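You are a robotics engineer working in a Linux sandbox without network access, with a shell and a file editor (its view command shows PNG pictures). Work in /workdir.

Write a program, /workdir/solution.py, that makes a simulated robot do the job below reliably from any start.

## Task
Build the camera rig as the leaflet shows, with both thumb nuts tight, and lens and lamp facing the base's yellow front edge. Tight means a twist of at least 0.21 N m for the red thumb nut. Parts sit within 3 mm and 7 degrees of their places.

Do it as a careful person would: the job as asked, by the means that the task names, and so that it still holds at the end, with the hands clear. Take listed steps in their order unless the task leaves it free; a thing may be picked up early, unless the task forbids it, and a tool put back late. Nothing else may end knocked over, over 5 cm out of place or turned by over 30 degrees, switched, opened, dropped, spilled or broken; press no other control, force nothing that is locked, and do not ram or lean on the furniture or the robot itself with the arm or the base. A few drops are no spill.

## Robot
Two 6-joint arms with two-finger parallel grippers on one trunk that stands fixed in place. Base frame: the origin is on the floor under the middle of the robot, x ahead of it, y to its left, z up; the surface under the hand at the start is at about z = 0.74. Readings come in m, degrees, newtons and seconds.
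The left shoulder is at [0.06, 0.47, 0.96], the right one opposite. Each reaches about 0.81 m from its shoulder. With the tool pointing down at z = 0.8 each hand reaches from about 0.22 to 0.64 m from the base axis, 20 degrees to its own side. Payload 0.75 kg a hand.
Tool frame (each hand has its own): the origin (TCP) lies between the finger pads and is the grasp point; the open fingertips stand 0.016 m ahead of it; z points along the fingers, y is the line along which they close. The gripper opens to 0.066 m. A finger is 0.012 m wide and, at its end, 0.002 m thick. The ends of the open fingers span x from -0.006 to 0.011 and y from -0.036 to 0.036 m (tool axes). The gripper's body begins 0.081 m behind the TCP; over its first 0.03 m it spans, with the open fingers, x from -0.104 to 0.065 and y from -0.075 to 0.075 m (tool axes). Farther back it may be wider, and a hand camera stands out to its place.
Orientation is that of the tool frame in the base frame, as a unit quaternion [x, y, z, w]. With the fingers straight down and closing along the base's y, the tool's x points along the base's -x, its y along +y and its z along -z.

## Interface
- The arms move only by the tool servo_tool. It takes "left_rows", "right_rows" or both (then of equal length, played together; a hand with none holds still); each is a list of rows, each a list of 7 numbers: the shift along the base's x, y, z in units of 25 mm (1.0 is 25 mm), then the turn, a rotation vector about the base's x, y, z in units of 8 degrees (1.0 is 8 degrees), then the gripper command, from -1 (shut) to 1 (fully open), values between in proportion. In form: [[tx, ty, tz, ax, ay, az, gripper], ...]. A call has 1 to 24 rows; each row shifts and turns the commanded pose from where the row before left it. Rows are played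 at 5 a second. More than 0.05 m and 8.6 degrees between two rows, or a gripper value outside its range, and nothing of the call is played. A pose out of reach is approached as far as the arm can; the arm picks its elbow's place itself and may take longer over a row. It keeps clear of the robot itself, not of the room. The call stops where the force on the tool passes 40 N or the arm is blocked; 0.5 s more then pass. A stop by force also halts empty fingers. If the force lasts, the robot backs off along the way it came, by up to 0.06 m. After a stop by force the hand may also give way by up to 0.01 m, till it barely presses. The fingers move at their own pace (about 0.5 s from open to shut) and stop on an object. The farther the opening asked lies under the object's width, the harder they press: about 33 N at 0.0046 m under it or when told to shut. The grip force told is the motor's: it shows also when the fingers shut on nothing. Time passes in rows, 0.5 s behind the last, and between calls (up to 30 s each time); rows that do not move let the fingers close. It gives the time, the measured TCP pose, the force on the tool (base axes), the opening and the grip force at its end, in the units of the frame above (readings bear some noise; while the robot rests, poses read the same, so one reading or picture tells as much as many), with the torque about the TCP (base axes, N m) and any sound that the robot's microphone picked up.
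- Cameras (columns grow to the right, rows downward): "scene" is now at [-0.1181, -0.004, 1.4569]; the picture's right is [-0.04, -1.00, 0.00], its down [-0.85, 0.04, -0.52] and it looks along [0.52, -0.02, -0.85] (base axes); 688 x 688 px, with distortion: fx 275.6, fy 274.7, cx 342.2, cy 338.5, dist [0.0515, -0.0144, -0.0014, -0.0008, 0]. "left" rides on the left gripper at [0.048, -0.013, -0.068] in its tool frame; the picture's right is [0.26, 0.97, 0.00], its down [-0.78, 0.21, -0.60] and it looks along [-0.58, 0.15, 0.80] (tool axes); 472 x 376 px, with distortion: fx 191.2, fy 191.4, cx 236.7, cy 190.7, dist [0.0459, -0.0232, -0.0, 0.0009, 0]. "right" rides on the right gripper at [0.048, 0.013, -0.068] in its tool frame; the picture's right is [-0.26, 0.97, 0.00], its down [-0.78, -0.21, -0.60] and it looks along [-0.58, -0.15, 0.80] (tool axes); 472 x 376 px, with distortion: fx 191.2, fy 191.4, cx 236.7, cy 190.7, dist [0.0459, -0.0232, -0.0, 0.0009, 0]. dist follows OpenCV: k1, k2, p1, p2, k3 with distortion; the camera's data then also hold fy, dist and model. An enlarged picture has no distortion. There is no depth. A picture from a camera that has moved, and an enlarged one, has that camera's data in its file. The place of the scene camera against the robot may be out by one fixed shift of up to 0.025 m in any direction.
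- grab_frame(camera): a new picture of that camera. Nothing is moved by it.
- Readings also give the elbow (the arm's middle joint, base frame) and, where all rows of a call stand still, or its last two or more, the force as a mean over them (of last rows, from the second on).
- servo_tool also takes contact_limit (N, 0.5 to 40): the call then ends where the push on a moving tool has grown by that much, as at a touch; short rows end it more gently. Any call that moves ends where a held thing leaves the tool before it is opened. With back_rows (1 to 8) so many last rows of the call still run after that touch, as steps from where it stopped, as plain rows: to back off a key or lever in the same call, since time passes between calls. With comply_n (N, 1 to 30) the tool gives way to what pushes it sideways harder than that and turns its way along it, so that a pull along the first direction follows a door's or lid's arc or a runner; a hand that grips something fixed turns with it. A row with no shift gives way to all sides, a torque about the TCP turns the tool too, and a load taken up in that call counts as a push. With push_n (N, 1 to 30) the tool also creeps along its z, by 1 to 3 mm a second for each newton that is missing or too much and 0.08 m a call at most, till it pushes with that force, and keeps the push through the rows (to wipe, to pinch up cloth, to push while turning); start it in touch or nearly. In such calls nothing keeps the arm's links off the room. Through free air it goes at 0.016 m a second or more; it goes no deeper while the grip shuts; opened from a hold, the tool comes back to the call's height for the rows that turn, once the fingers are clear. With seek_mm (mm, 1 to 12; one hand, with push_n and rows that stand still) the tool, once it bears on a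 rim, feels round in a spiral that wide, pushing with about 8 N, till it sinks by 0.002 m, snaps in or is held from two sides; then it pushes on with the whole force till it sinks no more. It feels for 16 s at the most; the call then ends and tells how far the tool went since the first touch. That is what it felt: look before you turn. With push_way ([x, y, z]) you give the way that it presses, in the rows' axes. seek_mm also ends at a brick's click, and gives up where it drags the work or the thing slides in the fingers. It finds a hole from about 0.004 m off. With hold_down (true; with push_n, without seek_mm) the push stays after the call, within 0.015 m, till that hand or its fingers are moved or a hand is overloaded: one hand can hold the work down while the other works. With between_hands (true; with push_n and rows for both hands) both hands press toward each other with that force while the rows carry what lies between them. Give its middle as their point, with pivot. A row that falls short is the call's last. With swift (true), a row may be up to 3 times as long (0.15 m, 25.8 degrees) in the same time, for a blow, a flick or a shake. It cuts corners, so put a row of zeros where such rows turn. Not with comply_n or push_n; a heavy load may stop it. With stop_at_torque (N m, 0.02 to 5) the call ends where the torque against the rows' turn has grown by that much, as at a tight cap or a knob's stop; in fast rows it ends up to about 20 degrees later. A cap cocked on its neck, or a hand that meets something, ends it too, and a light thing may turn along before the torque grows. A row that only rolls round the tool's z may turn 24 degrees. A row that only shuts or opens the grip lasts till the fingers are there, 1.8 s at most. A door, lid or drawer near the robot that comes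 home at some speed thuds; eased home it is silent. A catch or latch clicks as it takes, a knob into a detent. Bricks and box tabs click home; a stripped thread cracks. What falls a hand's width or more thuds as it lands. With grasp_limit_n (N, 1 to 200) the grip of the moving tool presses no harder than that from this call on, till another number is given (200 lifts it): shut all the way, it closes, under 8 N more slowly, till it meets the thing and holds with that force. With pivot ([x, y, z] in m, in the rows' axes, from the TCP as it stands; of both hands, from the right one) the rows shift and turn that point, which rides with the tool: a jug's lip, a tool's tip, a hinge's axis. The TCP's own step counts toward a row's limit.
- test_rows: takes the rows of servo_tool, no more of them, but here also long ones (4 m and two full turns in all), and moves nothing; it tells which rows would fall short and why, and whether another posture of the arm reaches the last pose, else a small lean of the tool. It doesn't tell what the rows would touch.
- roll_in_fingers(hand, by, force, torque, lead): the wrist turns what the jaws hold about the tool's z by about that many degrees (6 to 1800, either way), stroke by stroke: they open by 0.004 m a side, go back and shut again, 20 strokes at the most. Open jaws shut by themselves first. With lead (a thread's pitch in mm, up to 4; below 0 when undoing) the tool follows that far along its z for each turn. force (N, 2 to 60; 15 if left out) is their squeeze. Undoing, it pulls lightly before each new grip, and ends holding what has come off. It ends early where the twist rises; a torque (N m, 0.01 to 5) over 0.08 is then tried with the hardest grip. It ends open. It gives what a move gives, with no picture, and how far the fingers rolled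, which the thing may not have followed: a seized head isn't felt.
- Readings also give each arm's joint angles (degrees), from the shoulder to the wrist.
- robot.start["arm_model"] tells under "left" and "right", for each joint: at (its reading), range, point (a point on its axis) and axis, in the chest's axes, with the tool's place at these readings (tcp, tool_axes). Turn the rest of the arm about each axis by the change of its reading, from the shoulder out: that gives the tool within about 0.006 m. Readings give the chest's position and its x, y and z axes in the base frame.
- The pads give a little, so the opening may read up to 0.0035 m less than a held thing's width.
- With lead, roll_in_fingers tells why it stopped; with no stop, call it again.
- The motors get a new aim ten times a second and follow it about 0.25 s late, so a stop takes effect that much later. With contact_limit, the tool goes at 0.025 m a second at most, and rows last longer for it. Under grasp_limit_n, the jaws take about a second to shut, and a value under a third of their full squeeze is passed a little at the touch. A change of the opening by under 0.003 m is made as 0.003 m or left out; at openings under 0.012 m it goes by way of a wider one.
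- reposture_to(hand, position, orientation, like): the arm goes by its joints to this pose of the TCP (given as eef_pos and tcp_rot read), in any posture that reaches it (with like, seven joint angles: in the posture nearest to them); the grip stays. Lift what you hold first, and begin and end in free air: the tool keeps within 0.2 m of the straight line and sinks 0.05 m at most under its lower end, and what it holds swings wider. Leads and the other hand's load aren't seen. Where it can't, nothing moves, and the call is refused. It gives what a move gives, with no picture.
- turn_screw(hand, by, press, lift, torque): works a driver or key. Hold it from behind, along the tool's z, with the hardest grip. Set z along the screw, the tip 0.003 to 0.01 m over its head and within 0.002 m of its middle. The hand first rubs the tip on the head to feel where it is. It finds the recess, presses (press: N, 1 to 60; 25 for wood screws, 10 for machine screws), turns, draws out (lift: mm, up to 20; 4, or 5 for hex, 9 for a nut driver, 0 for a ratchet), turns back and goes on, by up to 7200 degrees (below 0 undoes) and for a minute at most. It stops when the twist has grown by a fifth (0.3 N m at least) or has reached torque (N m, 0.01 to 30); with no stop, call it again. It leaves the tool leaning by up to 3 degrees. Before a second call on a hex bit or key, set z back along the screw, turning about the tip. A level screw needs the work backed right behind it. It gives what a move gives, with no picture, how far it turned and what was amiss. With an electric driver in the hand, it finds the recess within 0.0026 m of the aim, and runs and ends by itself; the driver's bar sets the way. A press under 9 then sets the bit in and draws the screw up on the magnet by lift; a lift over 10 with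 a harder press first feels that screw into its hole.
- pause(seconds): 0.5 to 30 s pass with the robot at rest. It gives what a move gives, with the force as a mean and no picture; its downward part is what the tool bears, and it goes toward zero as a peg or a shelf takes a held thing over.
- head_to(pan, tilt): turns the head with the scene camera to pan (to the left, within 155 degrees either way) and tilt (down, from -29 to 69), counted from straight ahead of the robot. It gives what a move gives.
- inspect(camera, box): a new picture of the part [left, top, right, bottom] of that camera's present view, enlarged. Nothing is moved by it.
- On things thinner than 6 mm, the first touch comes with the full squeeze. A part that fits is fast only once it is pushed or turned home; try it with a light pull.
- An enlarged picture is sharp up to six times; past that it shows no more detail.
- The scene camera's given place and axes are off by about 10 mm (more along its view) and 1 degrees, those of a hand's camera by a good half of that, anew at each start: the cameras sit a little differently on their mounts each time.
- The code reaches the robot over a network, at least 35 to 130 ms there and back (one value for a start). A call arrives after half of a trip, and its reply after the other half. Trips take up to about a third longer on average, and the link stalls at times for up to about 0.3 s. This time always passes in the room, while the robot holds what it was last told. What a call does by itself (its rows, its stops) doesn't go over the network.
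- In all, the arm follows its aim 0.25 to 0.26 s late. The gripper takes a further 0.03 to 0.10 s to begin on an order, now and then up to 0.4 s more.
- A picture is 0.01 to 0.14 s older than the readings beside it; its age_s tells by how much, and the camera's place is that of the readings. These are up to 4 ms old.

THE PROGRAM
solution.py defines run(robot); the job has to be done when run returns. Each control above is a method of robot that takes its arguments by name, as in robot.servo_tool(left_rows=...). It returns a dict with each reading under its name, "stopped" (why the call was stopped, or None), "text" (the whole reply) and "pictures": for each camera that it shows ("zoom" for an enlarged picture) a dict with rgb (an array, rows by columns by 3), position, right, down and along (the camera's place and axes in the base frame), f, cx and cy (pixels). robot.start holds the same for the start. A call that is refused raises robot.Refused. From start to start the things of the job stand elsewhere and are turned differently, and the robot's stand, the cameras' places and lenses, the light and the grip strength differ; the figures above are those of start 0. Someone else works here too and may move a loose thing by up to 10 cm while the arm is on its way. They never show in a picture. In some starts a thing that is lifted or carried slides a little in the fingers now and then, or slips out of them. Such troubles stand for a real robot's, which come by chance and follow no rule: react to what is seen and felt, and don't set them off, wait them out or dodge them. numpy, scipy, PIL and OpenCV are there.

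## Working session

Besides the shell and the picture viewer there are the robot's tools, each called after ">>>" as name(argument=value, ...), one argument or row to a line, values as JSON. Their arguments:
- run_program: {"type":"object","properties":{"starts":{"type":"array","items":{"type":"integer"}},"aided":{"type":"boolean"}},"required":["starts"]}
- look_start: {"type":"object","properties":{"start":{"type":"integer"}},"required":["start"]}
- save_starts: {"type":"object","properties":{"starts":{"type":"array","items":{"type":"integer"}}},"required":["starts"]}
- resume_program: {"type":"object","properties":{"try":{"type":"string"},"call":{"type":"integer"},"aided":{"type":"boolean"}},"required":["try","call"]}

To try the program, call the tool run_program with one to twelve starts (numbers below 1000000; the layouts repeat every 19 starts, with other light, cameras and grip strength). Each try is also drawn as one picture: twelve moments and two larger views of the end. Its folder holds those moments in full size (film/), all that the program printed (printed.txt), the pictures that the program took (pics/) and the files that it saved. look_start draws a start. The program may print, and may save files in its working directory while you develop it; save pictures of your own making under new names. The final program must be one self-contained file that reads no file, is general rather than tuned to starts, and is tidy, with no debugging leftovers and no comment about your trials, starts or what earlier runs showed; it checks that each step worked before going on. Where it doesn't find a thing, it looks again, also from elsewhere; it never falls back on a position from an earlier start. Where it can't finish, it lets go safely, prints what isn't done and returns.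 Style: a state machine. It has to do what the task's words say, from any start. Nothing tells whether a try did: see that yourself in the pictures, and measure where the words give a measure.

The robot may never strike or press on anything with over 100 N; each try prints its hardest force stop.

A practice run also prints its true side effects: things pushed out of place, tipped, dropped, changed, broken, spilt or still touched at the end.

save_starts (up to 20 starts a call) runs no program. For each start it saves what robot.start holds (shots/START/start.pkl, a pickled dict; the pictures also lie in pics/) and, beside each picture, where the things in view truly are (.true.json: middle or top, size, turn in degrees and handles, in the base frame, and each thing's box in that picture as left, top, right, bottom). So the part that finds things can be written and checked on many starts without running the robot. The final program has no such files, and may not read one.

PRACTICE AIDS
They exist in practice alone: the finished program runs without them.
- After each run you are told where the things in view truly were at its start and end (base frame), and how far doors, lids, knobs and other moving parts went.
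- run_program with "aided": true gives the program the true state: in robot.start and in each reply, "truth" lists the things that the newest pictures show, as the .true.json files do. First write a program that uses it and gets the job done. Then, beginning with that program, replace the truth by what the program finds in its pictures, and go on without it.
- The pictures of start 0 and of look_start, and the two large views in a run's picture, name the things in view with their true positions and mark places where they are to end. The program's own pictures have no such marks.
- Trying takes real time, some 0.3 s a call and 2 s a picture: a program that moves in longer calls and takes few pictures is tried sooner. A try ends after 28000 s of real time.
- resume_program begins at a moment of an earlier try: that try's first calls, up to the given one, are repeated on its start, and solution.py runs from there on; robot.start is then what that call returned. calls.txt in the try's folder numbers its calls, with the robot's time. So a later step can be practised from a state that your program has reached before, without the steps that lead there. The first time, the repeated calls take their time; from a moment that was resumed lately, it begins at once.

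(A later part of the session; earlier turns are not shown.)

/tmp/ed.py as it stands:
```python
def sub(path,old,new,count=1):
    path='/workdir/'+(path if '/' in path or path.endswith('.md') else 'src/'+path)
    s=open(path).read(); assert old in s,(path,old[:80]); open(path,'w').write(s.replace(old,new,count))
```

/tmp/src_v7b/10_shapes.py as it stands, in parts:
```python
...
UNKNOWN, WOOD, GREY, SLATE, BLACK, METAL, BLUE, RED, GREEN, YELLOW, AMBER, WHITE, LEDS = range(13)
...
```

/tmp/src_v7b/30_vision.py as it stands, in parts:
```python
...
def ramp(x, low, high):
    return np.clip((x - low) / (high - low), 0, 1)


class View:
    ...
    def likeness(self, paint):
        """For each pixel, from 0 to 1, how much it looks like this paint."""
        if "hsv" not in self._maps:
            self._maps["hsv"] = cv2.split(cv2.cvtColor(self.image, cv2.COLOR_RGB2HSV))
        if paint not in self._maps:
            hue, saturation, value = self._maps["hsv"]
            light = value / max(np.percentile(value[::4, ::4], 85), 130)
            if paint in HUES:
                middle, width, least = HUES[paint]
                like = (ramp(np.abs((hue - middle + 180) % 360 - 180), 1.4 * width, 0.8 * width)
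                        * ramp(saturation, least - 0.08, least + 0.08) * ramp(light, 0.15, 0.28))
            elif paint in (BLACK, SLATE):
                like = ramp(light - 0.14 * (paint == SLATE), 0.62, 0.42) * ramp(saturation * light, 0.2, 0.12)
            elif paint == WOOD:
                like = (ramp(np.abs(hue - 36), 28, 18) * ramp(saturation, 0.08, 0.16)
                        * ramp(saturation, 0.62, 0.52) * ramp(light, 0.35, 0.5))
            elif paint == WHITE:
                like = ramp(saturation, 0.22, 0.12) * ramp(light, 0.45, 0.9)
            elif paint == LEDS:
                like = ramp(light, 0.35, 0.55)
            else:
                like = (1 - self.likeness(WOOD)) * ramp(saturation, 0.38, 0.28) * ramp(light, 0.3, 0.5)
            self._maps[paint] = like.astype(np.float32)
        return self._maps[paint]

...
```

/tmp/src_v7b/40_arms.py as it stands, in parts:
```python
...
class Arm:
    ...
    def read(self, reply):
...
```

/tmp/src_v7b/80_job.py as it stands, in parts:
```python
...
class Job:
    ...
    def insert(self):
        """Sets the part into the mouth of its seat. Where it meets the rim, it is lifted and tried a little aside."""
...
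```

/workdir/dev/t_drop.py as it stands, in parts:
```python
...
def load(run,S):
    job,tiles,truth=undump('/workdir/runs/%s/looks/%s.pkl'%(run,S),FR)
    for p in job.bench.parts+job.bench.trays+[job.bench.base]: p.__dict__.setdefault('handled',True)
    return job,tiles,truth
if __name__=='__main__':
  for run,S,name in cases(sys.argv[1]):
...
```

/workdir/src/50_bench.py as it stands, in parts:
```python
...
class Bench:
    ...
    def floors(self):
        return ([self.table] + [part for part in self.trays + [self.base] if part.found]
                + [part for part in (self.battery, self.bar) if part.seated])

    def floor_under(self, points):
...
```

```bash
cd /workdir && cat src/60_sight.py src/45_cameras.py
```

```text
class Sight:
    """Keeps the model in step with what the cameras show."""

    def __init__(self, cameras, bench):
        self.cameras, self.bench = cameras, bench

    # With the scene camera

    def tiles(self):
        return [self.cameras.close_up(self.cameras.head, np.array([[x, y + side, TABLE_Z + 0.02] for x in (0.22, 0.75) for side in (-0.24, 0.24)]))
                for y in (0.34, -0.03, -0.4)]

    def survey(self, with_parts=True):
        """Looks over the table, and searches for each loose thing that is not where the model has it."""
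        bench, whole, tiles = self.bench, self.cameras.whole(self.cameras.head), self.tiles()
        large, first = [bench.base] + bench.trays, not bench.base.found
        head = Prior(whole.camera, (2, 2, 30), (1, 1, 0.1)) if first else Prior(whole.camera, 0.3, 0.03)
        for part in large:
            if first:
                bench.chart = Chart(whole)
            if not part.found or firmness(self._fit_things(tiles, [part], 4).outlines, part) < 0.3:
                Search(bench, part, [whole]).run()
            if not bench.base.found:
                raise Lost("the base is not in sight")
            if first:
                self._place_head(whole, tiles, head)
        large = [part for part in large if part.found]
        outlines = self._fit_things(tiles, large, 15, head).outlines
        for part in large:
            if firmness(outlines, part) < 0.5:
                self.recapture([best_view(tiles, part.centre)], part, 24, part.local)
        self._fit_things(tiles, large, 4, head)
        if first:
            bench.chart = Chart(whole, large)
        if with_parts:
            loose = sorted((part for part in bench.parts if not part.seated), key=lambda part: PLAINEST_FIRST.index(part.kind.paint))
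            for part in loose:
                part.found = part.found and not part.ruled_out() and Search(bench, part, tiles).refine() > 0.25
            for part in loose:
                if not part.found:
                    Search(bench, part, tiles).run()

    def _place_head(self, whole, tiles, prior):
        """Fits the scene camera's height and lean from many guesses, since a rim's upper and lower edge are easily confused."""
        things, rng, trials = self.bench.things, np.random.default_rng(0), []
        head, begun = whole.camera, whole.camera.local
        seen = [(thing, thing.pose, whole.project(thing.centre)[0]) for thing in things]
        for k, step in enumerate(rng.multivariate_normal(np.zeros(6), prior.covariance, 24)):
            head.local = nudged(begun, step * k / 24)
            for thing, T, pixel in seen:
                centre = carry(T, thing.shape.centre)
                thing.put(shifted(T, whole.on_level(pixel + rng.normal(0, 1, 2), centre[2])[0] - centre))
            Fit([(tile, things, self.bench.scene) for tile in tiles], [thing.prior(15) for thing in things] + [prior], ((4, 5), (2, 5)), 150)
            outlines = self._fit_things(tiles, things, 15, prior).outlines
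            trials.append((sum(support(outlines, thing) + firmness(outlines, thing) for thing in things), [body.local for body in things + [head]]))
        for body, local in zip(things + [head], max(trials, key=lambda trial: trial[0])[1]):
            body.local = local

    def doubtful(self):
        """The seated parts that the scene camera does not show in their seats; a part that it does show vouches for its carriers."""
        seated = [part for part in self.bench.parts if part.seated]
        corners = np.concatenate([carry(part.pose, part.shape.corners) for part in seated + [self.bench.base]])
        view = self.cameras.close_up(self.cameras.head, corners)
        fit = self._fit_things([view], [self.bench.base] + seated, 2, Prior(view.camera, 0.3, 0.05))
        shown = [part for part in seated if firmness(fit.outlines, part) > 0.2 and part.in_place()]
        vouched = {body for part in shown for body in part.lineage()}
        return [part for part in seated if part not in vouched and not (part.kind is POST and self.bench.bar in vouched)]

    def _fit_things(self, views, things, slack, *priors):
        scene = self.bench.scene
        return Fit([(view, things, scene) for view in views], [thing.prior(slack) for thing in things] + list(priors), ((2, 4), (1, 4), (1, 3)))

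    # With a hand's camera

    def views(self, arm, part=None, goal=None):
        """A part is looked at closely; on the way to its goal it is also watched by the scene camera."""
        views = [self.cameras.whole(arm.camera)]
        if part is not None and not part.kind.large:
            points = np.concatenate([carry(T, part.shape.corners) for T in (part.pose, part.pose if goal is None else goal)])
            views.append(self.cameras.close_up(arm.camera, points.mean(axis=0) + 1.2 * (points - points.mean(axis=0))))
            if goal is not None:
                views.append(self.cameras.close_up(self.cameras.head, np.r_[points, [self.bench.base.centre]]))
        return views

    def look(self, arm, part, slack=1.0, goal=None):
        """Fits the model to new pictures, and tells whether they show the part where the model then has it.

        Near the part's seat the hand's camera has to show the rest of the rig as well.
        """
        views, expected, base = self.views(arm, part, goal), part.local, self.bench.base
        outlines = self.register(arm, views, part, slack)
        rig = [thing for thing in self.bench.things if base in thing.lineage() and thing is not part]
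        if part.carrier and norm(part.astray()[:3]) < 0.07 and firmness(outlines[:2], *rig) < 0.2:
            self.recapture(views[:1], base, 36, base.local)
            outlines = self.register(arm, views[:2], part, slack)
            if firmness(outlines, *rig) < 0.2:
                raise Lost("the base is not where it should be")
        poor = support(outlines, part) < 0.58 or firmness(outlines, part) < 0.42 or part.kind.apart(part.local, expected) > 3 * MM
        if poor or part.rivals:
            self.recapture(views, part, 36 * poor, expected)
            outlines = self.register(arm, views, part, slack, near=True)
        return support(outlines, part) > 0.33 and firmness(outlines, part) > 0.12

    def confirm(self, arm, part, slack=1.0, goal=None):
        if not self.look(arm, part, slack, goal):
            part.refuted += [part.pose] * (part.parent is None)
            raise Lost(f"the {part.name} is not where it should be")

    def seek(self, arm, part):
        """Searches for a missing part in what the hand's camera shows, and tells how well it was found."""
        views, part.found = self.views(arm), False
        self.register(arm, views)
        return Search(self.bench, part, views).run()

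    def in_view(self, view):
        """The things that a view shows large enough to be fitted."""
        things, scene_view = [], view.camera is self.cameras.head
        for thing in self.bench.things:
            pixels, depth = view.project(carry(thing.pose, thing.kind.skin[::7]))
            near = scene_view | (depth > 0.02) & (depth < (0.5 if thing.kind.large else 0.3))
            if np.mean(view.holds(pixels) & near) > 0.1:
                things.append(thing)
        return things

    def register(self, arm, views, part=None, slack=1.0, near=False):
        """Fits the hand and the things before it to the views, coarsely first unless they are near already.

        What the pictures do not bear out is taken back.
        """
        scene, head = self.bench.scene, self.cameras.head
        shots = [(view, self.in_view(view), scene) for view in views]
        if not shots[0][1]:
            return []
        things = [thing for thing in self.bench.things if any(thing in shot[1] for shot in shots)]
        before = {body: body.local for body in things + [arm.hand, head]}
        priors = [arm.prior()] + [thing.prior(slack if thing is part else 1) for thing in things]
        doubt = np.sqrt(priors[0].covariance.diagonal())
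        reach = 3 * (norm(doubt[3:]) + norm(doubt[:3]) / 0.2) / 1.7
        marks = [thing for thing in shots[0][1] if thing is not arm.held]
        if marks and reach > 5 * DEG and not near:
            aim_camera(views[0], marks, scene, arm.hand, reach)
            Fit(shots[:1], priors[:1], ((4, 4), (2, 6), (2, 4)), 120)
        if not near:
            Fit(shots[:1], priors, ((4, 5),) * (slack > 3) + ((2, 4), (1, 4)), 150)
        if views[-1].camera is head and shots[-1][1]:
            priors.append(Prior(head, 1, 0.2))
            Fit(shots[-1:], priors[-1:], ((2, 6),), 120)
        fit = Fit([shot for shot in shots if shot[1]], priors, ((1, 4 if near else 6), (1, 4), (1, 3)), 250)
        borne = fit.agreement() > 0.35 and (part is None or support(fit.outlines, part) > 0.33)
        for body, local in before.items():
            if not borne or body in things and support(fit.outlines, body) < 0.2:
                body.local = local
        if borne:
            arm.learn(fit.covariance(arm.hand))
        return fit.outlines

    def recapture(self, views, part, count, expected):
        """Tries a part where it was expected, in the poses that the search could not rule out, and in so many others nearby.

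        If none of them suits a part that has been handled, it is tried farther off and leaning.
        """
        shots, start, rest = [(view, [part], self.bench.scene) for view in views], part.local, part.rest
        wide, close = (shots[:1], ((4, 5), (2, 4))), (shots[1:] or shots, ((4, 8), (4, 5), (2, 6), (2, 4)))

        def steps(prior, count):
            return enumerate(np.random.default_rng(0).multivariate_normal(np.zeros(6), prior.covariance, count))

        def best_of(trials):
            return max((tried(*trial[1:]) for trial in sorted(trials, key=lambda trial: -trial[0])[:4]), key=lambda trial: trial[0])

        def tried(local, rest, lead_in=None):
            part.local, part.rest = local, rest
            if lead_in:
                Fit(lead_in[0], [part.wide_prior() if rest is None else part.prior(4)], lead_in[1], 80)
            part.rest = rest = part.local if rest is None else rest
            outlines = Fit(shots, [part.prior(3)], ((1, 5), (1, 3)), 100).outlines
            favour = 0.1 * ramp(part.kind.apart(part.local, expected), 7 * MM, 2 * MM)
            return (support(outlines, part) + firmness(outlines, part) + favour) * self.bench.possible(part), part.local, rest

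        near, far = steps(part.prior(4), count), steps(part.wide_prior(), 5 * count)
        found = [tried(start, rest), tried(expected, rest), tried(expected, rest, close)] + [tried(T, T, wide) for T in part.rivals]
        best = best_of(found + [tried(nudged((start, expected)[k % 2], step), rest, close if k % 3 else wide) for k, step in near])
        if count and best[0] < 0.95 and part.handled and not part.seated:
            other = best_of([tried(nudged(start, step), None, close if k % 3 else wide) for k, step in far])
            best = other if other[0] > max(best[0] + 0.2, 1) else best
        part.local, part.rest = best[1:] if best[0] > 0.7 else (start, rest)
        part.rivals = []


# ---------------------------------------------------------------- looking

class Cameras:
    """Takes pictures and hands them on as views without distortion."""

    def __init__(self, robot, arms):
        self.robot, self.arms = robot, arms
        self.head, self.head_told = Body("scene"), np.eye(4)
        self.lenses = {name: {k: v for k, v in picture.items() if k != "rgb"} for name, picture in robot.start["pictures"].items()}
        self.maps = {}
        for name, picture in robot.start["pictures"].items():
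            lens = np.array([[picture["f"], 0, picture["cx"]], [0, picture.get("fy", picture["f"]), picture["cy"]], [0, 0, 1]])
            plain = np.array([[picture["f"], 0, picture["cx"]], [0, picture["f"], picture["cy"]], [0, 0, 1]])
            dist = np.array(picture.get("dist", np.zeros(5)), float)
            self.maps[name] = cv2.initUndistortRectifyMap(lens, dist, None, plain, picture["rgb"].shape[1::-1], cv2.CV_32FC2)[0]

    def aim_head(self, pan, tilt):
        """Turns the head, and keeps what has been learnt of how the camera sits on it."""
        self.robot.head_to(pan=pan, tilt=tilt)
        told = camera_pose(self.robot.grab_frame(camera="scene")["pictures"]["scene"])
        self.head.local, self.head_told = told @ inv(self.head_told) @ self.head.local, told

    def whole(self, camera):
        picture = self.robot.grab_frame(camera=camera.name)["pictures"][camera.name]
        rgb = cv2.remap(picture["rgb"], self.maps[camera.name], None, cv2.INTER_CUBIC, borderMode=cv2.BORDER_REPLICATE)
        return self._view(camera, picture, rgb)

    def close_up(self, camera, points):
        """An enlarged view that holds these points as far as the camera does."""
        lens, bent = self.lenses[camera.name], self.maps[camera.name]
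        size = np.array(bent.shape[1::-1])
        local = carry(inv(camera.pose), points)
        pixels = local[:, :2] / np.maximum(local[:, 2:], 0.01) * lens["f"] + [lens["cx"], lens["cy"]]
        x, y = np.clip(pixels, 0, size - 1).astype(int).T
        low, high = bent[y, x].min(axis=0), bent[y, x].max(axis=0)
        half = size / 2 * np.clip(((high - low) / size).max(), 1 / 6, 1)
        middle = np.clip((low + high) / 2, half, size - half)
        box = np.r_[middle - half, middle + half].round().astype(int).tolist()
        picture = self.robot.inspect(camera=camera.name, box=box)["pictures"]["zoom"]
        return self._view(camera, picture, picture["rgb"])

    def _view(self, camera, picture, rgb):
        if camera.name in self.arms:
            arm = self.arms[camera.name]
            arm.read_pose(camera_pose(picture) @ inv(arm.mount), 0.06 * DEG)
        return View(camera, rgb, picture["f"], picture["cx"], picture["cy"])

    def calibrate(self, arm):
        """Finds where the hand's camera sits against the fingers, from their outlines at three openings."""
        backdrop = Body("backdrop", Shape(block((4000, 4000, 10), (0, 0, 250), GREY)), parent=arm.hand)
        shots, scenes = [], []
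        for opening in (0.018, 0.042, WIDEST):
            arm.set_fingers(opening)
            fingers = [Body("finger", FINGERS[s][0], pose((0, s * arm.width / 2, 0)), arm.hand) for s in (-1, 1)]
            roots = [Body("root", FINGERS[s][1], parent=finger) for s, finger in zip((-1, 1), fingers)]
            shots.append((self.whole(arm.camera), fingers, fingers + roots + [backdrop]))
        prior, found = Prior(arm.camera, 5, 0.4, arm.mount), []
        for start in itertools.product((-7 * MM, 0, 7 * MM), repeat=3):
            arm.camera.local = shifted(arm.mount, start)
            fit = Fit(shots, [prior], ((4, 5), (2, 4)), 40)
            found.append((fit.agreement(), arm.camera.local))
        arm.camera.local = max(found, key=lambda f: f[0])[1]
        return Fit(shots, [prior], ((2, 4), (1, 4), (1, 3))).agreement()
```

```bash
cd /workdir && cat src/70_plan.py
```

```text
# ---------------------------------------------------------------- planning

HOVER, GRAZE = 0.045, 0.004
PLATFORM = Body("platform", Shape(block((700, 1400, 200), (-172, 0, 650), BLACK)))


def backed(hand, way):
    return shifted(hand, -way * hand[..., :3, 2])


@functools.cache
def hand_skin(opening):
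    """Points on the hand, and the room that each is to keep."""
    fingers = [np.r_[end.skin(8 * MM), root.skin(18 * MM)] + [0, side * opening / 2, 0] for side, (end, root) in FINGERS.items()]
    points = np.concatenate(fingers + [PALM.skin(24 * MM), Shape(block((30, 46, 30), (51, 0, -93), BLACK)).skin(16 * MM)])
    return points, np.minimum(1 * MM + 0.06 * (15.5 * MM - points[:, 2]), 15 * MM)


Grasps = collections.namedtuple("Grasps", "holds widths openings costs")


def makeshift_grips(kind):
    """Grips all over a part, wherever two of its faces lie opposite each other."""
    shape, depths, taken = kind.shape, np.arange(-135, 135, 0.4) * MM, []
    ticks = np.linspace(shape.low + 4 * MM, shape.high - 4 * MM, 5).T
    for axis in range(3):
        along, patch = np.eye(3)[axis], 2.5 * MM * np.delete(np.r_[np.eye(3), -np.eye(3)], [axis, axis + 3], axis=0)
        for point in itertools.product(*(row if k != axis else [0] for k, row in enumerate(ticks))):
            lines = point + np.r_[[[0, 0, 0]], patch][:, None] + np.outer(depths, along)
            inside = shape.distance(lines.reshape(-1, 3)).reshape(5, -1) < 0
            faces = depths[[inside.argmax(axis=1), -1 - inside[:, ::-1].argmax(axis=1)]]
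            width, middle = faces[1, 0] - faces[0, 0] + 0.4 * MM, point + faces[:, 0].mean() * along
            new = all(norm(middle - at) > 5 * MM or abs(way @ along) < 0.99 for at, way in taken)
            if new and inside.any(axis=1).all() and np.ptp(faces, axis=1).max() < MM and 3 * MM < width < WIDEST - 3 * MM:
                taken += [(carry(twin, middle), twin[:3, :3] @ along) for twin in kind.twins]
                yield axis, width / MM, middle / MM, 1 + norm(middle - shape.centre) / 0.04


@functools.cache
def grasps_of(kind, makeshift=False):
    """All the ways to hold a kind of part: its pose in the hand, the width, the opening beforehand and a cost."""
    rows, grips = [], kind.grips + list(makeshift_grips(kind) if makeshift else [])
    for (axis, width, point, cost), side, step in itertools.product(grips, (-1, 1), range(24)):
        closing, along = side * np.eye(3)[axis], rot_about(axis, step * 15 * DEG)[:, axis - 1]
        R = np.c_[np.cross(closing, along), closing, along]
        hand = pose(np.array(point) * MM - R @ PAD, R)
        for gap in (7, 3.5) if width < 56 else (5,):
            opening = min((width + 2 * gap) * MM, WIDEST)
            (points, room), shut = hand_skin(opening), hand_skin(width * MM)[0]
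            if kind.shape.distance(carry(hand, shut)).min() > -0.8 * MM and all(
                    (kind.shape.distance(carry(backed(hand, way), points)) > 0.6 * room).all() for way in (0, 0.015, 0.03)):
                rows.append((inv(hand), width * MM, opening, cost + 0.1 * (7 - gap)))
    return Grasps(*map(np.array, zip(*rows)))


class Move:
    """One pick and set-down: the arm, the part's pose in its hand, and the spot that it goes to (None is its seat).

    Out of a tight corner the part is lifted by less than HOVER, and then drawn back along the fingers.
    """

    def __init__(self, part, arm, grasps, index, twin=0, goal_twin=0, spot=None, cost=0):
        self.part, self.arm, self.spot, self.cost, self.lift = part, arm, spot, cost, HOVER
        self.hold = grasps.holds[index] @ inv(part.kind.twins[goal_twin])
        self.twin = part.kind.twins[twin] @ inv(part.kind.twins[goal_twin])
        self.width, self.opening = grasps.widths[index], grasps.openings[index]

    @property
    def grip(self):
        return self.part.pose @ inv(self.hold)

    @property
    def goal(self):
        return self.part.home if self.spot is None else self.spot

    @property
    def foot(self):
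        """Where the held part's origin is in the hand."""
        return self.part.local[:3, 3]

    @property
    def height(self):
        return self.part.pose[2, 3] - self.goal[2, 3]

    @property
    def slip(self):
        """How far the pads are from where they were meant to hold the part, in the part's axes."""
        return carry(inv(self.part.local), PAD) - carry(inv(self.hold), PAD)

    def secure(self):
        """Whether more than the very fingertips hold the part."""
        pads = PAD + np.outer((-1, 1), (0, self.width / 2 - 1.5 * MM, 0))
        return norm(self.slip) < 4 * MM or self.part.shape.distance(carry(inv(self.part.local), pads)).max() < 0.3 * MM

    def over_goal(self, height):
        """The hand's pose that has the held part so high over its goal."""
        return shifted(self.goal, height * UP) @ inv(self.part.local)


def cheapest(moves):
    return min(moves, key=lambda move: move.cost, default=None)


class Planner:
    """Chooses grasps, resting places and ways that keep the arm in reach and off everything."""

    def __init__(self, bench):
        self.bench, self.spurned = bench, []

    def clearance(self, points, room, but=()):
        """For each set of points, by how much the nearest of them keeps more than its room."""
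        bench, flat = self.bench, points.reshape(-1, 3)
        far = np.minimum(flat[:, 2] - TABLE_Z, np.maximum(bench.chart.at(bench.chart.from_tall, flat), flat[:, 2] - TABLE_Z - 0.28))
        for thing in bench.things + [PLATFORM]:
            if thing not in but:
                local = carry(inv(thing.pose), flat)
                near = np.flatnonzero(np.all(np.abs(local - thing.shape.centre) < thing.shape.high - thing.shape.centre + 0.035, axis=1))
                if len(near):
                    far[near] = np.minimum(far[near], thing.shape.distance(local[near]))
        return np.minimum((far.reshape(points.shape[:-1]) - room).min(axis=-1), 0.02)

    def arm_clearance(self, arm, q, opening, but=()):
        points, room = hand_skin(opening)
        T = arm.pose_at(q)
        wrist, fore = T[:, :3, 3] - WRIST * T[:, :3, 2], (rot_z(q[:, 0]) @ rot_y(q[:, 1] + q[:, 2]))[..., 2]
        forearm = wrist[:, None] - fore[:, None] * np.linspace(0, FOREARM, 10)[:, None]
        points = np.concatenate([points @ np.swapaxes(T[:, :3, :3], 1, 2) + T[:, None, :3, 3], forearm], axis=1)
        return self.clearance(points, np.r_[room, np.full(10, 0.034)], but)

    def posture_costs(self, arm, hands, lift):
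        """What it costs to have the hand in these poses and a bit above them: leaning, bad sight, stretched joints, past trouble."""
        q = arm.joints_for(np.array([hands, shifted(hands, lift * UP), backed(hands, HOVER)]))
        spare = leeway(q).min(axis=0)
        lean = np.arccos(np.clip(-hands[..., 2, 2], -1, 1))
        costs = (lean / (55 * DEG)) ** 2 + 1.5 * np.maximum(hands[..., 2, 0], 0) + ramp(spare, 25 * DEG, 0) ** 2
        for T in self.spurned:
            costs = costs + (norm(hands[..., :3, 3] - T[:3, 3]) < 0.07) * ramp((hands[..., :3, :3] * T[:3, :3]).sum(axis=(-1, -2)), 2, 3)
        return np.where((spare > 0) & (lean < 100 * DEG) & (np.abs(q - q[0]).max(axis=(0, -1)) < 30 * DEG), costs, np.inf)

    def site_costs(self, arm, part, grasps, T, lift, wanted=True, graze=0.0):
        """For each grasp, the least cost of having the part at T, and the twin of the part that gives it."""
        hands = T @ part.kind.twins @ inv(grasps.holds)[:, None]
        costs = np.where(np.reshape(wanted, (-1, 1)), self.posture_costs(arm, hands, lift), np.inf)
        if part.kind.round:
            costs[costs > np.sort(costs, axis=1)[:, 7:8]] = np.inf
        for opening in np.unique(grasps.openings):
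            which = np.isfinite(costs) & (grasps.openings == opening)[:, None]
            for height, way in ((0, 0), (lift, 0), (0, HOVER / 2), (0, HOVER)):
                if which.any():
                    clear = self.arm_clearance(arm, arm.joints_for(backed(shifted(hands[which], height * UP), way)), opening, [part])
                    costs[which] += np.where(clear > -graze, 0.3 * ramp(clear, 4 * MM, 0) + 500 * np.maximum(-clear, 0), np.inf)
                    which &= np.isfinite(costs)
        return costs.min(axis=1), costs.argmin(axis=1)

    def seat_costs(self, arm, part, grasps):
        """As site_costs, for the seat. A nut has to lie on the axis about which the hand rolls."""
        on_axis = (grasps.holds[:, 2, 2] < -0.995) & (norm(grasps.holds[:, :2, 3]) < 2.5 * MM)
        return self.site_costs(arm, part, grasps, part.home, part.depth + 0.012, on_axis | (part.kind is not NUT))

    @staticmethod
    def _best(part, arm, grasps, start, end, spot):
        total = grasps.costs + start[0] + end[0]
        index = total.argmin()
        return Move(part, arm, grasps, index, start[1][index], end[1][index], spot, total[index])

    def move_for(self, part):
        """The next move for a part: straight to its seat, or else to a place from which it gets there more easily."""
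        arms, grasps = list(self.bench.arms.values()), grasps_of(part.kind)
        picks = {arm: self.site_costs(arm, part, grasps, part.pose, HOVER) for arm in arms}
        places = {arm: self.seat_costs(arm, part, grasps) for arm in arms}
        if all(np.isinf(costs).all() for costs, _ in places.values()):
            raise Lost(f"the seat of the {part.name} is out of reach")
        overhung = self.clearance(carry(part.pose, part.kind.skin)[None] + HOVER * UP, 0, [part]) < -2 * MM
        if overhung or all(np.isinf(costs).all() for costs, _ in picks.values()):
            return self.rescue(part)
        best = cheapest(self._best(part, arm, grasps, picks[arm], places[arm], None) for arm in arms)
        least = best.cost
        for count, point in enumerate(self.free_spots(part, min(arms, key=lambda arm: norm(part.centre - arm.shoulder)))):
            if least < 4 + count:
                break
            for spot, cost in self._halts(part, point):
                there = {arm: self.site_costs(arm, part, grasps, spot, HOVER, np.isfinite(picks[arm][0]) | np.isfinite(places[arm][0]))
                         for arm in arms}
                first = cheapest(self._best(part, arm, grasps, picks[arm], there[arm], spot) for arm in arms)
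                second = cheapest(self._best(part, arm, grasps, there[arm], places[arm], None) for arm in arms)
                gain = part.remoteness(part.pose) - part.remoteness(spot)
                cost += 2.5 + first.cost + min(second.cost, 60 - gain if gain > 2 else np.inf)
                if cost < least:
                    best, least = first, cost
        return best if np.isfinite(best.cost) else self.rescue(part)

    def rescue(self, part):
        """A move for a part in a tight corner: any grip will do that gets it out to a free place."""
        grasps, lift, moves = grasps_of(part.kind, makeshift=True), 8 * MM + self.bench.sunk(part, part.pose), []
        skin = carry(part.pose, part.kind.skin[::2]) + lift * UP
        for arm in self.bench.arms.values():
            costs, twins = self.site_costs(arm, part, grasps, part.pose, lift, graze=GRAZE)
            few = np.argsort(costs + grasps.costs)[:60]
            ways = (part.pose @ part.kind.twins[twins[few]] @ inv(grasps.holds[few]))[:, None, :3, 2]
            for way in (HOVER / 2, HOVER):
                costs[few] += 500 * np.maximum(-self.clearance(skin - way * ways, 0, [part]), 0)
            if np.isfinite(costs).any():
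                moves += self._moves_aside(part, arm, Grasps(*(column[few] for column in grasps)), costs[few], twins[few])
        best = cheapest(moves)
        if best is None or not np.isfinite(best.cost):
            raise Lost(f"no way to take the {part.name} to its place")
        best.lift = lift
        return best

    def move_at_seat(self, part):
        """A grasp on a part that is in its seat."""
        grasps, part.seat = grasps_of(part.kind), pose(part.seat[:3, 3], part.spin)
        ends = {arm: self.seat_costs(arm, part, grasps) for arm in self.bench.arms.values()}
        best = cheapest(self._best(part, arm, grasps, end, end, None) for arm, end in ends.items())
        if not np.isfinite(best.cost):
            raise Lost(f"no way to the {part.name}")
        return best

    def move_on(self, move, to_seat):
        """A new move for a part that is in the hand: to its seat if that is wanted and can be done, else to a free place."""
        part, arm = move.part, move.arm
        grasps = Grasps(*(np.array([value]) for value in (part.local, move.width, move.opening, 0)))
        best = self._best(part, arm, grasps, (0, [0]), self.seat_costs(arm, part, grasps), None)
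        if not to_seat or best.cost > 5:
            best = cheapest(self._moves_aside(part, arm, grasps, np.zeros(1), [0]))
        if best is None or not np.isfinite(best.cost):
            raise Lost(f"no place to set the {part.name} down")
        return best

    def _moves_aside(self, part, arm, grasps, costs, twins):
        """Moves to free places; at need the part is set down there leaning as it does now."""
        as_now = pose(R=part.pose[:3, :3]) @ pose(-part.shape.centre)
        as_now = shifted(as_now, -carry(as_now, part.shape.corners)[:, 2].min() * UP)
        moves = []
        for count, point in enumerate(self.free_spots(part, arm)):
            if count >= (6 if part.kind is NUT else 3) and any(np.isfinite(move.cost) for move in moves):
                break
            for spot, cost in self._halts(part, point, [(as_now, 2 * np.pi, 10)]):
                there = self.site_costs(arm, part, grasps, spot, HOVER, np.isfinite(costs), GRAZE)
                moves.append(self._best(part, arm, grasps, (costs + cost, twins), there, spot))
        return moves

    def free_spots(self, part, arm):
        """Roomy places on the table, a tray or the base: by turns one that is handy for both arms, and one for this arm.

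        A nut is handed over on the bar, since the bar keeps the hands from the places round it.
        """
        bench, size = self.bench, min(part.shape.radius, 0.06)
        if part.kind is NUT and bench.bar.seated:
            yield from carry(bench.bar.pose, np.array([(x, 0, 14) for x in (-28, 28, -92, 92)]) * MM)
        grid = np.mgrid[0.22:0.58:0.01, -0.6:0.42:0.01, 1:2].reshape(3, -1).T
        grid[:, 2] = np.array([level_of(floor) for floor in bench.floors])[bench.floor_under(grid)]
        disc = np.concatenate([circle(2 * share * size + 0.004, 12) for share in (0.3, 0.7, 1)]) @ np.eye(2, 3)
        points = grid[:, None] + disc
        level = np.abs(self.clearance(points.reshape(-1, 1, 3) + MM * UP, MM, [part])).reshape(len(grid), -1).max(axis=1) < 0.6 * MM
        grid = grid[level & (self.clearance(points + 0.01 * UP, 4 * MM, [part]) > 0) & (bench.chart.free(grid) > size + 0.03)]
        around = np.concatenate([circle(2 * size + more, 16) for more in (0.03, 0.07, 0.11)]) @ np.eye(2, 3)
        crowded = np.mean(self.clearance((grid[:, None] + 0.022 * UP + around)[:, :, None], 0, [part]) < 8 * MM, axis=1)
        far = {each: norm(grid[:, :2] - each.shoulder[:2] - each.error[6:8]) for each in bench.arms.values()}
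        costs = np.array([np.maximum(*far.values()), np.abs(far[arm] - 0.4)]) + 0.15 * crowded
        for turn in (0, 1, 0, 0, 1, 0, 0, 0):
            if np.isfinite(costs).any():
                point = grid[costs[turn].argmin()]
                costs[:, norm(grid - point) < 0.05] = np.inf
                yield point

    def _halts(self, part, point, more=()):
        """Poses in which the part may be laid down at a point, each with a cost."""
        stances = [(rest, repeat, 0.25 / steady) for rest, repeat, steady in part.kind.rests if steady > 7 * DEG]
        for rest, repeat, cost in stances + list(more):
            for yaw in np.arange(0, repeat - 0.01, 30 * DEG):
                T = pose(point, rot_z(yaw)) @ rest
                if self.clearance(carry(T, part.kind.skin)[None] + 0.01 * UP, 0.005, [part]) > 0:
                    yield T, cost

    def route(self, arm, goal):
        """Joint angles that lead to the goal, over whatever stands between; at need the hand leaves and arrives along its fingers."""
        ends, tried = np.array([arm.hand.pose, goal]), []
        arches = (0, 0), (0.02, 0), (0.05, 0), (0.09, 0.03), (0.14, 0.06), (0.2, 0.1), (0.27, 0.15)
        for back, (rise, draw) in itertools.product((0, 0.05), arches):
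            out = backed(ends, back)
            over = shifted(out, draw * unit((arm.shoulder - out[:, :3, 3]) * [1, 1, 0]))
            over[:, 2, 3] = np.maximum(out[:, 2, 3], out[:, 2, 3].min() + rise)
            between = np.clip(arm.joints_for(np.r_[out[:1], over, out[1:]] if back else over), JOINT_LOW, JOINT_HIGH)
            way = np.vstack([arm.q, between, arm.joints_for(goal)])
            q = np.concatenate([np.linspace(a, b, int(np.abs(b - a).max() / (1.5 * DEG)) + 2) for a, b in zip(way, way[1:])])
            T = arm.pose_at(q)
            clear = self.arm_clearance(arm, q, arm.opening, [arm.held])
            if arm.held:
                load = T @ arm.held.local
                points = arm.held.kind.skin[::2] @ np.swapaxes(load[:, :3, :3], 1, 2) + load[:, None, :3, 3]
                clear = np.minimum(clear, self.clearance(points, 3 * MM, [arm.held]))
            gone = norm(T[:, None, :3, 3] - ends[:, :3, 3]) + 0.05 * np.abs(q[:, None] - way[[0, -1]]).max(axis=-1)
            wanted = np.minimum((np.minimum(clear[[0, -1]], 0.004) - MM + 0.25 * gone).min(axis=1), 0.015)
            tried.append(((clear - wanted).min(), way[1:]))
            if tried[-1][0] >= 0:
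                break
        return max(tried, key=lambda route: route[0])[1]


class Haul:
    """Plans the straight pulls that bring the heavy base within reach. Here a place of the base is (x, y, yaw)."""

    CORNER, CELL, SIZE = np.array([0.2, -0.35, 0]), np.array([0.01, 0.01, 5 * DEG]), (50, 70, 72)
    GONE = 0.01 * np.arange(24)

    def __init__(self, planner):
        self.planner, self.bench = planner, planner.bench
        self.shoulders = np.array([arm.shoulder[:2] + arm.error[6:8] for arm in self.bench.arms.values()])
        T = self.poses(self.CORNER + np.moveaxis(np.indices(self.SIZE), 0, -1) * self.CELL)
        self.room = np.tile(self._room(T[:, :, :36]), 2)
        self.costs = ndimage.gaussian_filter(self.hardship(T), 0.7, mode=("nearest", "nearest", "wrap"))

    @staticmethod
    def poses(places):
        return pose(places * [1, 1, 0] + TABLE_Z * UP, rot_z(places[..., 2]))

    def _room(self, T):
        """How far the base's rim stays from other things and from the table's edge."""
        chart, corners = self.bench.chart, np.c_[rectangle(*2 * BASE.shape.high[:2]), np.zeros(4)]
        cells = chart.points(TABLE_Z + 0.012)
        free = (self.planner.clearance(cells[:, :, None], 0, [self.bench.base]) > 2 * MM) & (chart.from_edge > 0)
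        rim = np.linspace(corners, np.roll(corners, 1, axis=0), 10, endpoint=False).reshape(-1, 3)
        return chart.at(chart.distances(free), T[..., None, :3, 3] + rim @ np.swapaxes(T[..., :3, :3], -1, -2)).min(axis=-1)

    def _at(self, table, places):
        cells = np.moveaxis(np.round((places - self.CORNER) / self.CELL).astype(int), -1, 0)
        return table.ravel()[np.ravel_multi_index(cells, self.SIZE, mode=("clip", "clip", "wrap"))]

    def hardship(self, T):
        """How hard the rest of the job is with the base in these poses. The nuts need an upright hand."""
        total = 0
        for part in self.bench.parts:
            seat = T @ part.seat_on(self.bench.base)
            away = seat[..., None, :2, 3] - self.shoulders
            own = away[..., norm(part.centre[:2] - self.shoulders).argmin(), :]
            total = total + (np.maximum(norm(own) - 0.52, 0) / 0.14) ** 2
            if part.kind is BAR:
                total = total + 6 * ramp(norm(own) - 0.1 * dot(unit(own), seat[..., :2, 0]) ** 2, 0.54, 0.575)
            if part.kind is NUT:
                total = total + 1.5 * ramp(norm(own), 0.55, 0.57) + (np.maximum(norm(away).min(axis=-1) - 0.545, 0) / 0.008) ** 2
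        return total

    def _pulls(self, places, point):
        """From each place, in each direction: the places on the way when this point of the base is pulled, and each arm's costs.

        The base swings about the fingers as a trailer does; pushed, it swerves. The arm's aim leads
        the hand sideways, and has to stay off the robot's platform.
        """
        ways = rot_z(np.arange(24) * 15 * DEG)[:, :, 0]
        turns = [np.zeros(len(ways))]
        for step in np.diff(self.GONE):
            turns.append(turns[-1] + step * np.cross(rot_z(turns[-1]) @ point, ways)[:, 2] / (point @ point + 0.085 ** 2))
        turns = np.transpose(turns)
        onward = np.swapaxes(rot_z(places[:, 2]), 1, 2)[:, None]
        pulled = point + self.GONE[:, None] * ways[:, None]
        paths = places[:, None, None] + (pulled - rot_z(turns) @ point + turns[..., None] * UP) @ onward
        room = self._at(self.room, paths)
        scrape = np.where(room < np.minimum(room[..., :1] - 4 * MM, 4 * MM), np.inf, 0.15 * ramp(room, 0.016, 0))
        costs = 0.8 + (2 + 5 * ramp(-ways @ unit(point), 0, 1)[:, None]) * self.GONE + turns ** 2 + np.cumsum(scrape, axis=-1)
        held = (places[:, None, None] + pulled @ onward)[..., :2]
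        away = held - self.shoulders[:, None, None, None]
        across = unit(away)[..., ::-1] * [-1, 1]
        nearest = held[..., 0] + np.minimum(0.05 * dot((ways[:, None] @ onward)[..., :2], across) * across[..., 0], 0)
        return paths, costs + np.maximum.accumulate(4 * ramp(norm(away), 0.56, 0.66) + 20 * ramp(nearest, 0.25, 0.23), axis=-1)

    def _outlook(self, places, points, hindrances):
        """The least that the job may cost from each place, with one more pull or without."""
        least = self._at(self.costs, places)
        for point, hindrance in zip(points, hindrances):
            paths, costs = self._pulls(places, point)
            least = np.minimum(least, ((costs + 1.1 * self._at(self.costs, paths)).min(axis=(2, 3)) + 1 + hindrance).min(axis=0))
        return least

    def plan(self):
        """A grip on the base and the poses through which to pull it; None where it is best left as it is.

        What hinders a grip now is taken to hinder it still after a short pull.
        """
        planner, base, grasps, arms = self.planner, self.bench.base, grasps_of(BASE), list(self.bench.arms.values())
        held = (inv(grasps.holds) @ np.r_[PAD, 1])[:, :3].round(4) * [1, 1, 0]
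        points, place = np.unique(held, axis=0), np.r_[base.pose[:2, 3], np.arctan2(base.pose[1, 0], base.pose[0, 0])]
        starts = np.array([grasps.costs + planner.site_costs(arm, base, grasps, base.pose, 0)[0] for arm in arms])
        starts = np.where(np.all(held == points[:, None], axis=-1)[:, None], starts, np.inf)
        best, least = (None, None), self.hardship(base.pose)
        for point, start in zip(points, starts):
            paths, costs = self._pulls(place[None], point)
            paths, costs = paths[0], costs[:, 0] + 0.5 * start.min(axis=1)[:, None, None]
            T, outlook = self.poses(paths), np.full(paths.shape[:2], np.inf)
            ends = (costs.min(axis=0) < least) & (self.GONE > 0.015) & (np.arange(len(self.GONE)) % 2 == 0)
            still = ramp(norm((paths[ends] - place) * [1, 1, 0.1]), 0.12, 0.04)
            outlook[ends] = self._outlook(paths[ends], points, np.minimum(0.5 * starts.min(axis=2), 10)[..., None] * still)
            for arm, index, cost in zip(arms, start.argmin(axis=1), costs):
                strain = np.maximum.accumulate(planner.posture_costs(arm, T @ inv(grasps.holds[index]), 0), axis=1)
                total = cost + outlook + 0.3 * strain
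                way, length = np.unravel_index(total.argmin(), total.shape)
                if total[way, length] < least:
                    best, least = (Move(base, arm, grasps, index), T[way, :length + 1]), total[way, length]
        return best
```

```bash
cd /workdir && cat > /tmp/e1.py <<'EOF'
import sys; sys.path.insert(0,'/tmp')
from ed import sub
sub('50_bench.py','''        return ([self.table] + [part for part in self.trays + [self.base] if part.found]
                + [part for part in (self.battery, self.bar) if part.seated])
''','''        raised = [part for part in (self.battery, self.bar) if part.seated]
        return [self.table] + [part for part in self.trays + [self.base] + raised if part.found]
''')
sub('30_vision.py','''            elif paint == LEDS:
''','''            elif paint == METAL:
                like = ramp(saturation, 0.5, 0.4)
            elif paint == LEDS:
''')
EOF
python3 /tmp/e1.py; python3 - <<'EOF'
import re
p='/workdir/dev/t_drop.py'
s=open(p).read()
s=s.replace("    return job,tiles,truth\n","    job.bench.__dict__.setdefault('battery',job.bench.parts[0])\n    return job,tiles,truth\n",1)
open(p,'w').write(s)
EOF
grep -n "def undump" -A14 dev/*.py | head -30; ./build.sh; cd dev; (timeout 550 python3 t_drop.py 'post|nut|battery|mic' > /tmp/d1.txt 2>&1 &) ; timeout 550 python3 t_drop.py 'bar|lamp|cradle|filter|camera|wind' > /tmp/d2.txt 2>&1; sleep 20; cat /tmp/d1.txt /tmp/d2.txt
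```

```text
dev/h_log.py:36:def undump(path,spy):
dev/h_log.py-37-    G=_glob(); G['robot']=spy
dev/h_log.py-38-    class Q(pickle.Unpickler):
dev/h_log.py-39-        def persistent_load(s,k):
dev/h_log.py-40-            if isinstance(k,tuple): return View(k[2],cv2.imdecode(np.frombuffer(k[1],'uint8'),1),*k[3:])
dev/h_log.py-41-            return G[k]
dev/h_log.py-42-    return Q(open(path,'rb')).load()
dev/h_log.py-43-def true_of(spy,part,shift=0):
dev/h_log.py-44-    c=[t for t in spy.truth if t['name']==_NAMES.get(part.name)]
dev/h_log.py-45-    return min(c,key=lambda t:norm(np.array(t['centre'])-part.centre-shift)) if c else None
dev/h_log.py-46-def true_error(spy,job,part):
dev/h_log.py-47-    b=job.bench.base; tb=true_of(spy,b)
dev/h_log.py-48-    if tb: spy.shift=np.array(tb['centre'])-b.centre
dev/h_log.py-49-    sh=getattr(spy,'shift',0); t=true_of(spy,part,sh)
dev/h_log.py-50-    return '' if t is None else ' E%s t%d'%(_v((part.centre+sh-t['centre'])/MM,0),t['tilt'])
2446 solution.py
Traceback (most recent call last):
  File "/workdir/dev/t_drop.py", line 25, in <module>
    se.refine=refine; w=se.run()
                        ~~~~~~^^
  File "/workdir/src/50_bench.py", line 306, in run
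    for batch in self._batches():
                 ~~~~~~~~~~~~~^^
  File "/workdir/src/50_bench.py", line 267, in _batches
    slots += [(self.part.home, 1.2)] * (self.part.handled and self.part.carrier.found)
             ~~~~~~~~~~~~~~~~~~~~~~~~^~~~~~~~~~~~~~~~~~~~~~~~~~~~~~~~~~~~~~~~~~~~~~~~~
TypeError: can't multiply sequence by non-int of type 'numpy.bool'
Traceback (most recent call last):
  File "/workdir/dev/t_drop.py", line 25, in <module>
    se.refine=refine; w=se.run()
                        ~~~~~~^^
  File "/workdir/src/50_bench.py", line 306, in run
    for batch in self._batches():
                 ~~~~~~~~~~~~~^^
  File "/workdir/src/50_bench.py", line 267, in _batches
    slots += [(self.part.home, 1.2)] * (self.part.handled and self.part.carrier.found)
             ~~~~~~~~~~~~~~~~~~~~~~~~^~~~~~~~~~~~~~~~~~~~~~~~~~~~~~~~~~~~~~~~~~~~~~~~~
TypeError: can't multiply sequence by non-int of type 'numpy.bool'
```

```bash
cd /workdir && cat > /tmp/e1.py <<'EOF'
import sys; sys.path.insert(0,'/tmp')
from ed import sub
sub('50_bench.py','''        slots += [(self.part.home, 1.2)] * (self.part.handled and self.part.carrier.found)
''','''        if self.part.handled:
            slots.append((self.part.home, 1.2))
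''')
EOF
python3 /tmp/e1.py; ./build.sh; cd dev; (timeout 550 python3 t_drop.py 'post|nut|battery|mic' > /tmp/d1.txt 2>&1 &) ; timeout 550 python3 t_drop.py 'bar|lamp|cradle|filter|camera|wind' > /tmp/d2.txt 2>&1; sleep 20; cat /tmp/d1.txt /tmp/d2.txt
```

```text
2447 solution.py
start70 battery tilt 0 best 0.65 err 3 near: 0.65/3/179 0.65/3/179 0.38/8/91 n 9 spot 0 18
start70 nut tilt 0 best 0.70 err 1 near: 0.53/1/0 0.63/1/0 0.64/1/0 n 8 spot 0 0
start70 nut tilt 0 best 0.82 err 2 near: 0.72/2/0 0.75/2/0 0.68/2/0 n 8 spot 0 3
start70 microphone tilt 90 best 0.53 err 0 near: 0.53/1/90 0.23/2/90 0.09/9/90 n 13 spot 0 14
start71 battery tilt 0 best 0.50 err 1 near: 0.49/1/179 0.50/1/180 0.10/14/90 n 9 spot 0 16
start71 nut tilt 0 best 0.83 err 2 near: 0.75/2/0 0.74/2/0 0.64/2/0 n 8 spot 0 2
start72 post tilt 0 best 0.60 err 2 near: 0.55/2/0 0.51/23/0 0.51/23/0 n 15 spot 17 12
start72 post tilt 0 best 0.55 err 2 near: 0.29/1/2 0.50/2/2 0.37/2/2 n 312 spot 37 2
start73 battery tilt 0 best 0.70 err 7 near: 0.70/6/180 0.70/6/180 0.67/6/180 n 9 spot 0 11
start73 post tilt 0 best 0.67 err 6 near: 0.48/6/0 0.03/76/0 0.04/187/0 n 8 spot 30 18
start73 microphone tilt 90 best 0.58 err 9 near: 0.12/6/90 0.58/9/90 0.57/9/90 n 13 spot 0 13
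start86 post tilt 90 best 0.27 err 45 near: 0.11/31/90 0.09/36/90 0.04/43/0 n 328 spot 29 31
start87 battery tilt 8 best 0.28 err 6 near: 0.20/5/179 0.20/5/179 0.20/5/179 n 33 spot 2 16
start87 post tilt 0 best 0.45 err 6 near: 0.40/6/0 0.40/6/0 0.41/6/0 n 40 spot 3 9
start88 battery tilt 0 best 0.66 err 1 near: 0.64/1/179 0.66/1/179 0.66/1/179 n 9 spot 0 20
start88 nut tilt 0 best 0.86 err 5 near: 0.64/4/180 0.68/5/180 0.70/5/180 n 8 spot 0 6
start88 nut tilt 0 best 0.84 err 5 near: 0.61/5/180 0.68/5/180 0.66/5/180 n 8 spot 0 5
start89 battery tilt 0 best 0.44 err 2 near: 0.37/2/1 n 1 spot 3 23
start89 post tilt 0 best 0.50 err 1 near: 0.46/1/0 0.43/2/1 0.40/3/1 n 24 spot 1 4
start90 battery tilt 0 best 0.67 err 314 near: 0.26/312/89 0.67/314/180 0.67/314/180 n 9 spot 7 273
start90 post tilt 90 best 0.28 err 252 near: 0.25/3/90 0.25/3/90 0.25/3/90 n 328 spot 1 12
start90 nut tilt 0 best 0.82 err 3 near: 0.51/1/180 0.66/1/180 0.67/1/180 n 8 spot 0 1
start90 microphone tilt 0 best 0.68 err 23 near: 0.61/7/0 0.39/12/179 0.62/23/0 n 13 spot 3 4
start91 battery tilt 0 best 0.68 err 1 near: 0.68/1/179 0.68/1/179 0.30/8/90 n 9 spot 1 17
start91 nut tilt 0 best 0.65 err 1 near: 0.51/1/0 0.56/1/0 0.59/1/0 n 8 spot 7 4
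start91 microphone tilt 90 best 0.62 err 1 near: 0.62/1/90 0.62/1/90 0.05/2/90 n 13 spot 9 14
start70 bar tilt 0 best 0.84 err 3 near: 0.16/2/0 0.16/2/0 0.76/3/0 n 65 spot 0 33
start70 lamp tilt 90 best 0.62 err 1 near: 0.62/1/90 0.62/1/90 0.33/2/90 n 13 spot 0 16
start70 cradle tilt 41 best 0.66 err 1 near: 0.65/1/41 0.66/1/41 0.65/1/41 n 13 spot 0 11
start70 camera tilt 81 best 0.35 err 1 near: 0.13/1/90 0.35/1/83 0.35/1/83 n 321 spot 5 16
start70 windscreen tilt 0 best 0.87 err 1 near: 0.79/1/0 0.67/4/90 0.67/4/90 n 8 spot 0 5
start71 bar tilt 0 best 0.79 err 2 near: 0.72/2/0 0.21/7/91 0.03/13/0 n 9 spot 0 25
start71 lamp tilt 40 best 0.59 err 2 near: 0.59/2/41 0.49/2/40 0.30/8/179 n 13 spot 0 3
start71 cradle tilt 61 best 0.66 err 2 near: 0.65/2/61 0.66/2/61 0.22/13/41 n 13 spot 0 8
start71 filter tilt 90 best 0.64 err 1 near: 0.62/1/90 0.64/1/90 0.21/9/90 n 11 spot 5 15
start71 windscreen tilt 0 best 0.90 err 4 near: 0.82/4/0 0.76/6/90 0.76/6/90 n 8 spot 1 11
start72 bar tilt 149 best 0.45 err 8 near: 0.41/7/1 0.13/9/87 0.02/11/89 n 9 spot 0 5
start73 lamp tilt 0 best 0.93 err 7 near: 0.66/7/0 0.17/17/1 0.01/232/0 n 5 spot 1 6
start73 cradle tilt 61 best 0.59 err 11 near: 0.14/8/0 0.59/11/61 0.25/12/42 n 13 spot 0 6
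start73 filter tilt 90 best 0.71 err 6 near: 0.71/6/90 0.71/6/90 0.25/17/1 n 11 spot 0 10
start88 lamp tilt 90 best 0.64 err 8 near: 0.64/8/90 0.23/12/1 0.18/13/2 n 13 spot 2 16
start88 cradle tilt 40 best 0.78 err 392 near: 0.00/94/1 0.00/306/0 0.00/368/1 n 13 spot 39 171
start90 bar tilt 12 best 0.46 err 15 near: 0.24/8/91 0.42/15/4 0.03/42/87 n 9 spot 0 22
start90 cradle tilt 41 best 0.26 err 168 near: 0.14/2/0 0.11/3/0 0.11/3/0 n 325 spot 0 16
start90 windscreen tilt 0 best 0.88 err 6 near: 0.80/6/0 0.67/6/180 0.76/7/90 n 8 spot 2 7
start91 filter tilt 90 best 0.70 err 1 near: 0.63/1/90 0.70/1/90 0.26/8/90 n 11 spot 1 9
start91 windscreen tilt 90 best 0.72 err 2 near: 0.72/3/90 0.70/3/90 0.71/3/90 n 8 spot 0 5
```

```bash
cd /workdir/dev && cat looks.py | head -60; cat show.py | head -40; grep -n "def draw\|def overlay\|def _draw" -A14 h_log.py | head -50
```

```text
from lib import *
exec(compile(open('/workdir/dev/h_log.py').read(),'h_log','exec'))
def look_of(run,n):
    return undump('/workdir/runs/%s/looks/%03d.pkl'%(run,n),None)
v_=_v
import cv2,sys,numpy as np
# show.py RUN n n n ... -> pics/a.png
ims=[cv2.imread('/workdir/runs/%s/looks/%03d.jpg'%(sys.argv[1],int(n))) for n in sys.argv[2:]]
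W=1420; rows=[]; cur=[]
for m in ims:
    if sum(c.shape[1] for c in cur)+m.shape[1]>W: rows.append(cur); cur=[]
    cur.append(m)
rows.append(cur); rows=[np.hstack(r) for r in rows]; W=max(r.shape[1] for r in rows)
cv2.imwrite('/workdir/pics/a.png',np.vstack([np.pad(r,((0,0),(0,W-r.shape[1]),(0,0))) for r in rows]))
```

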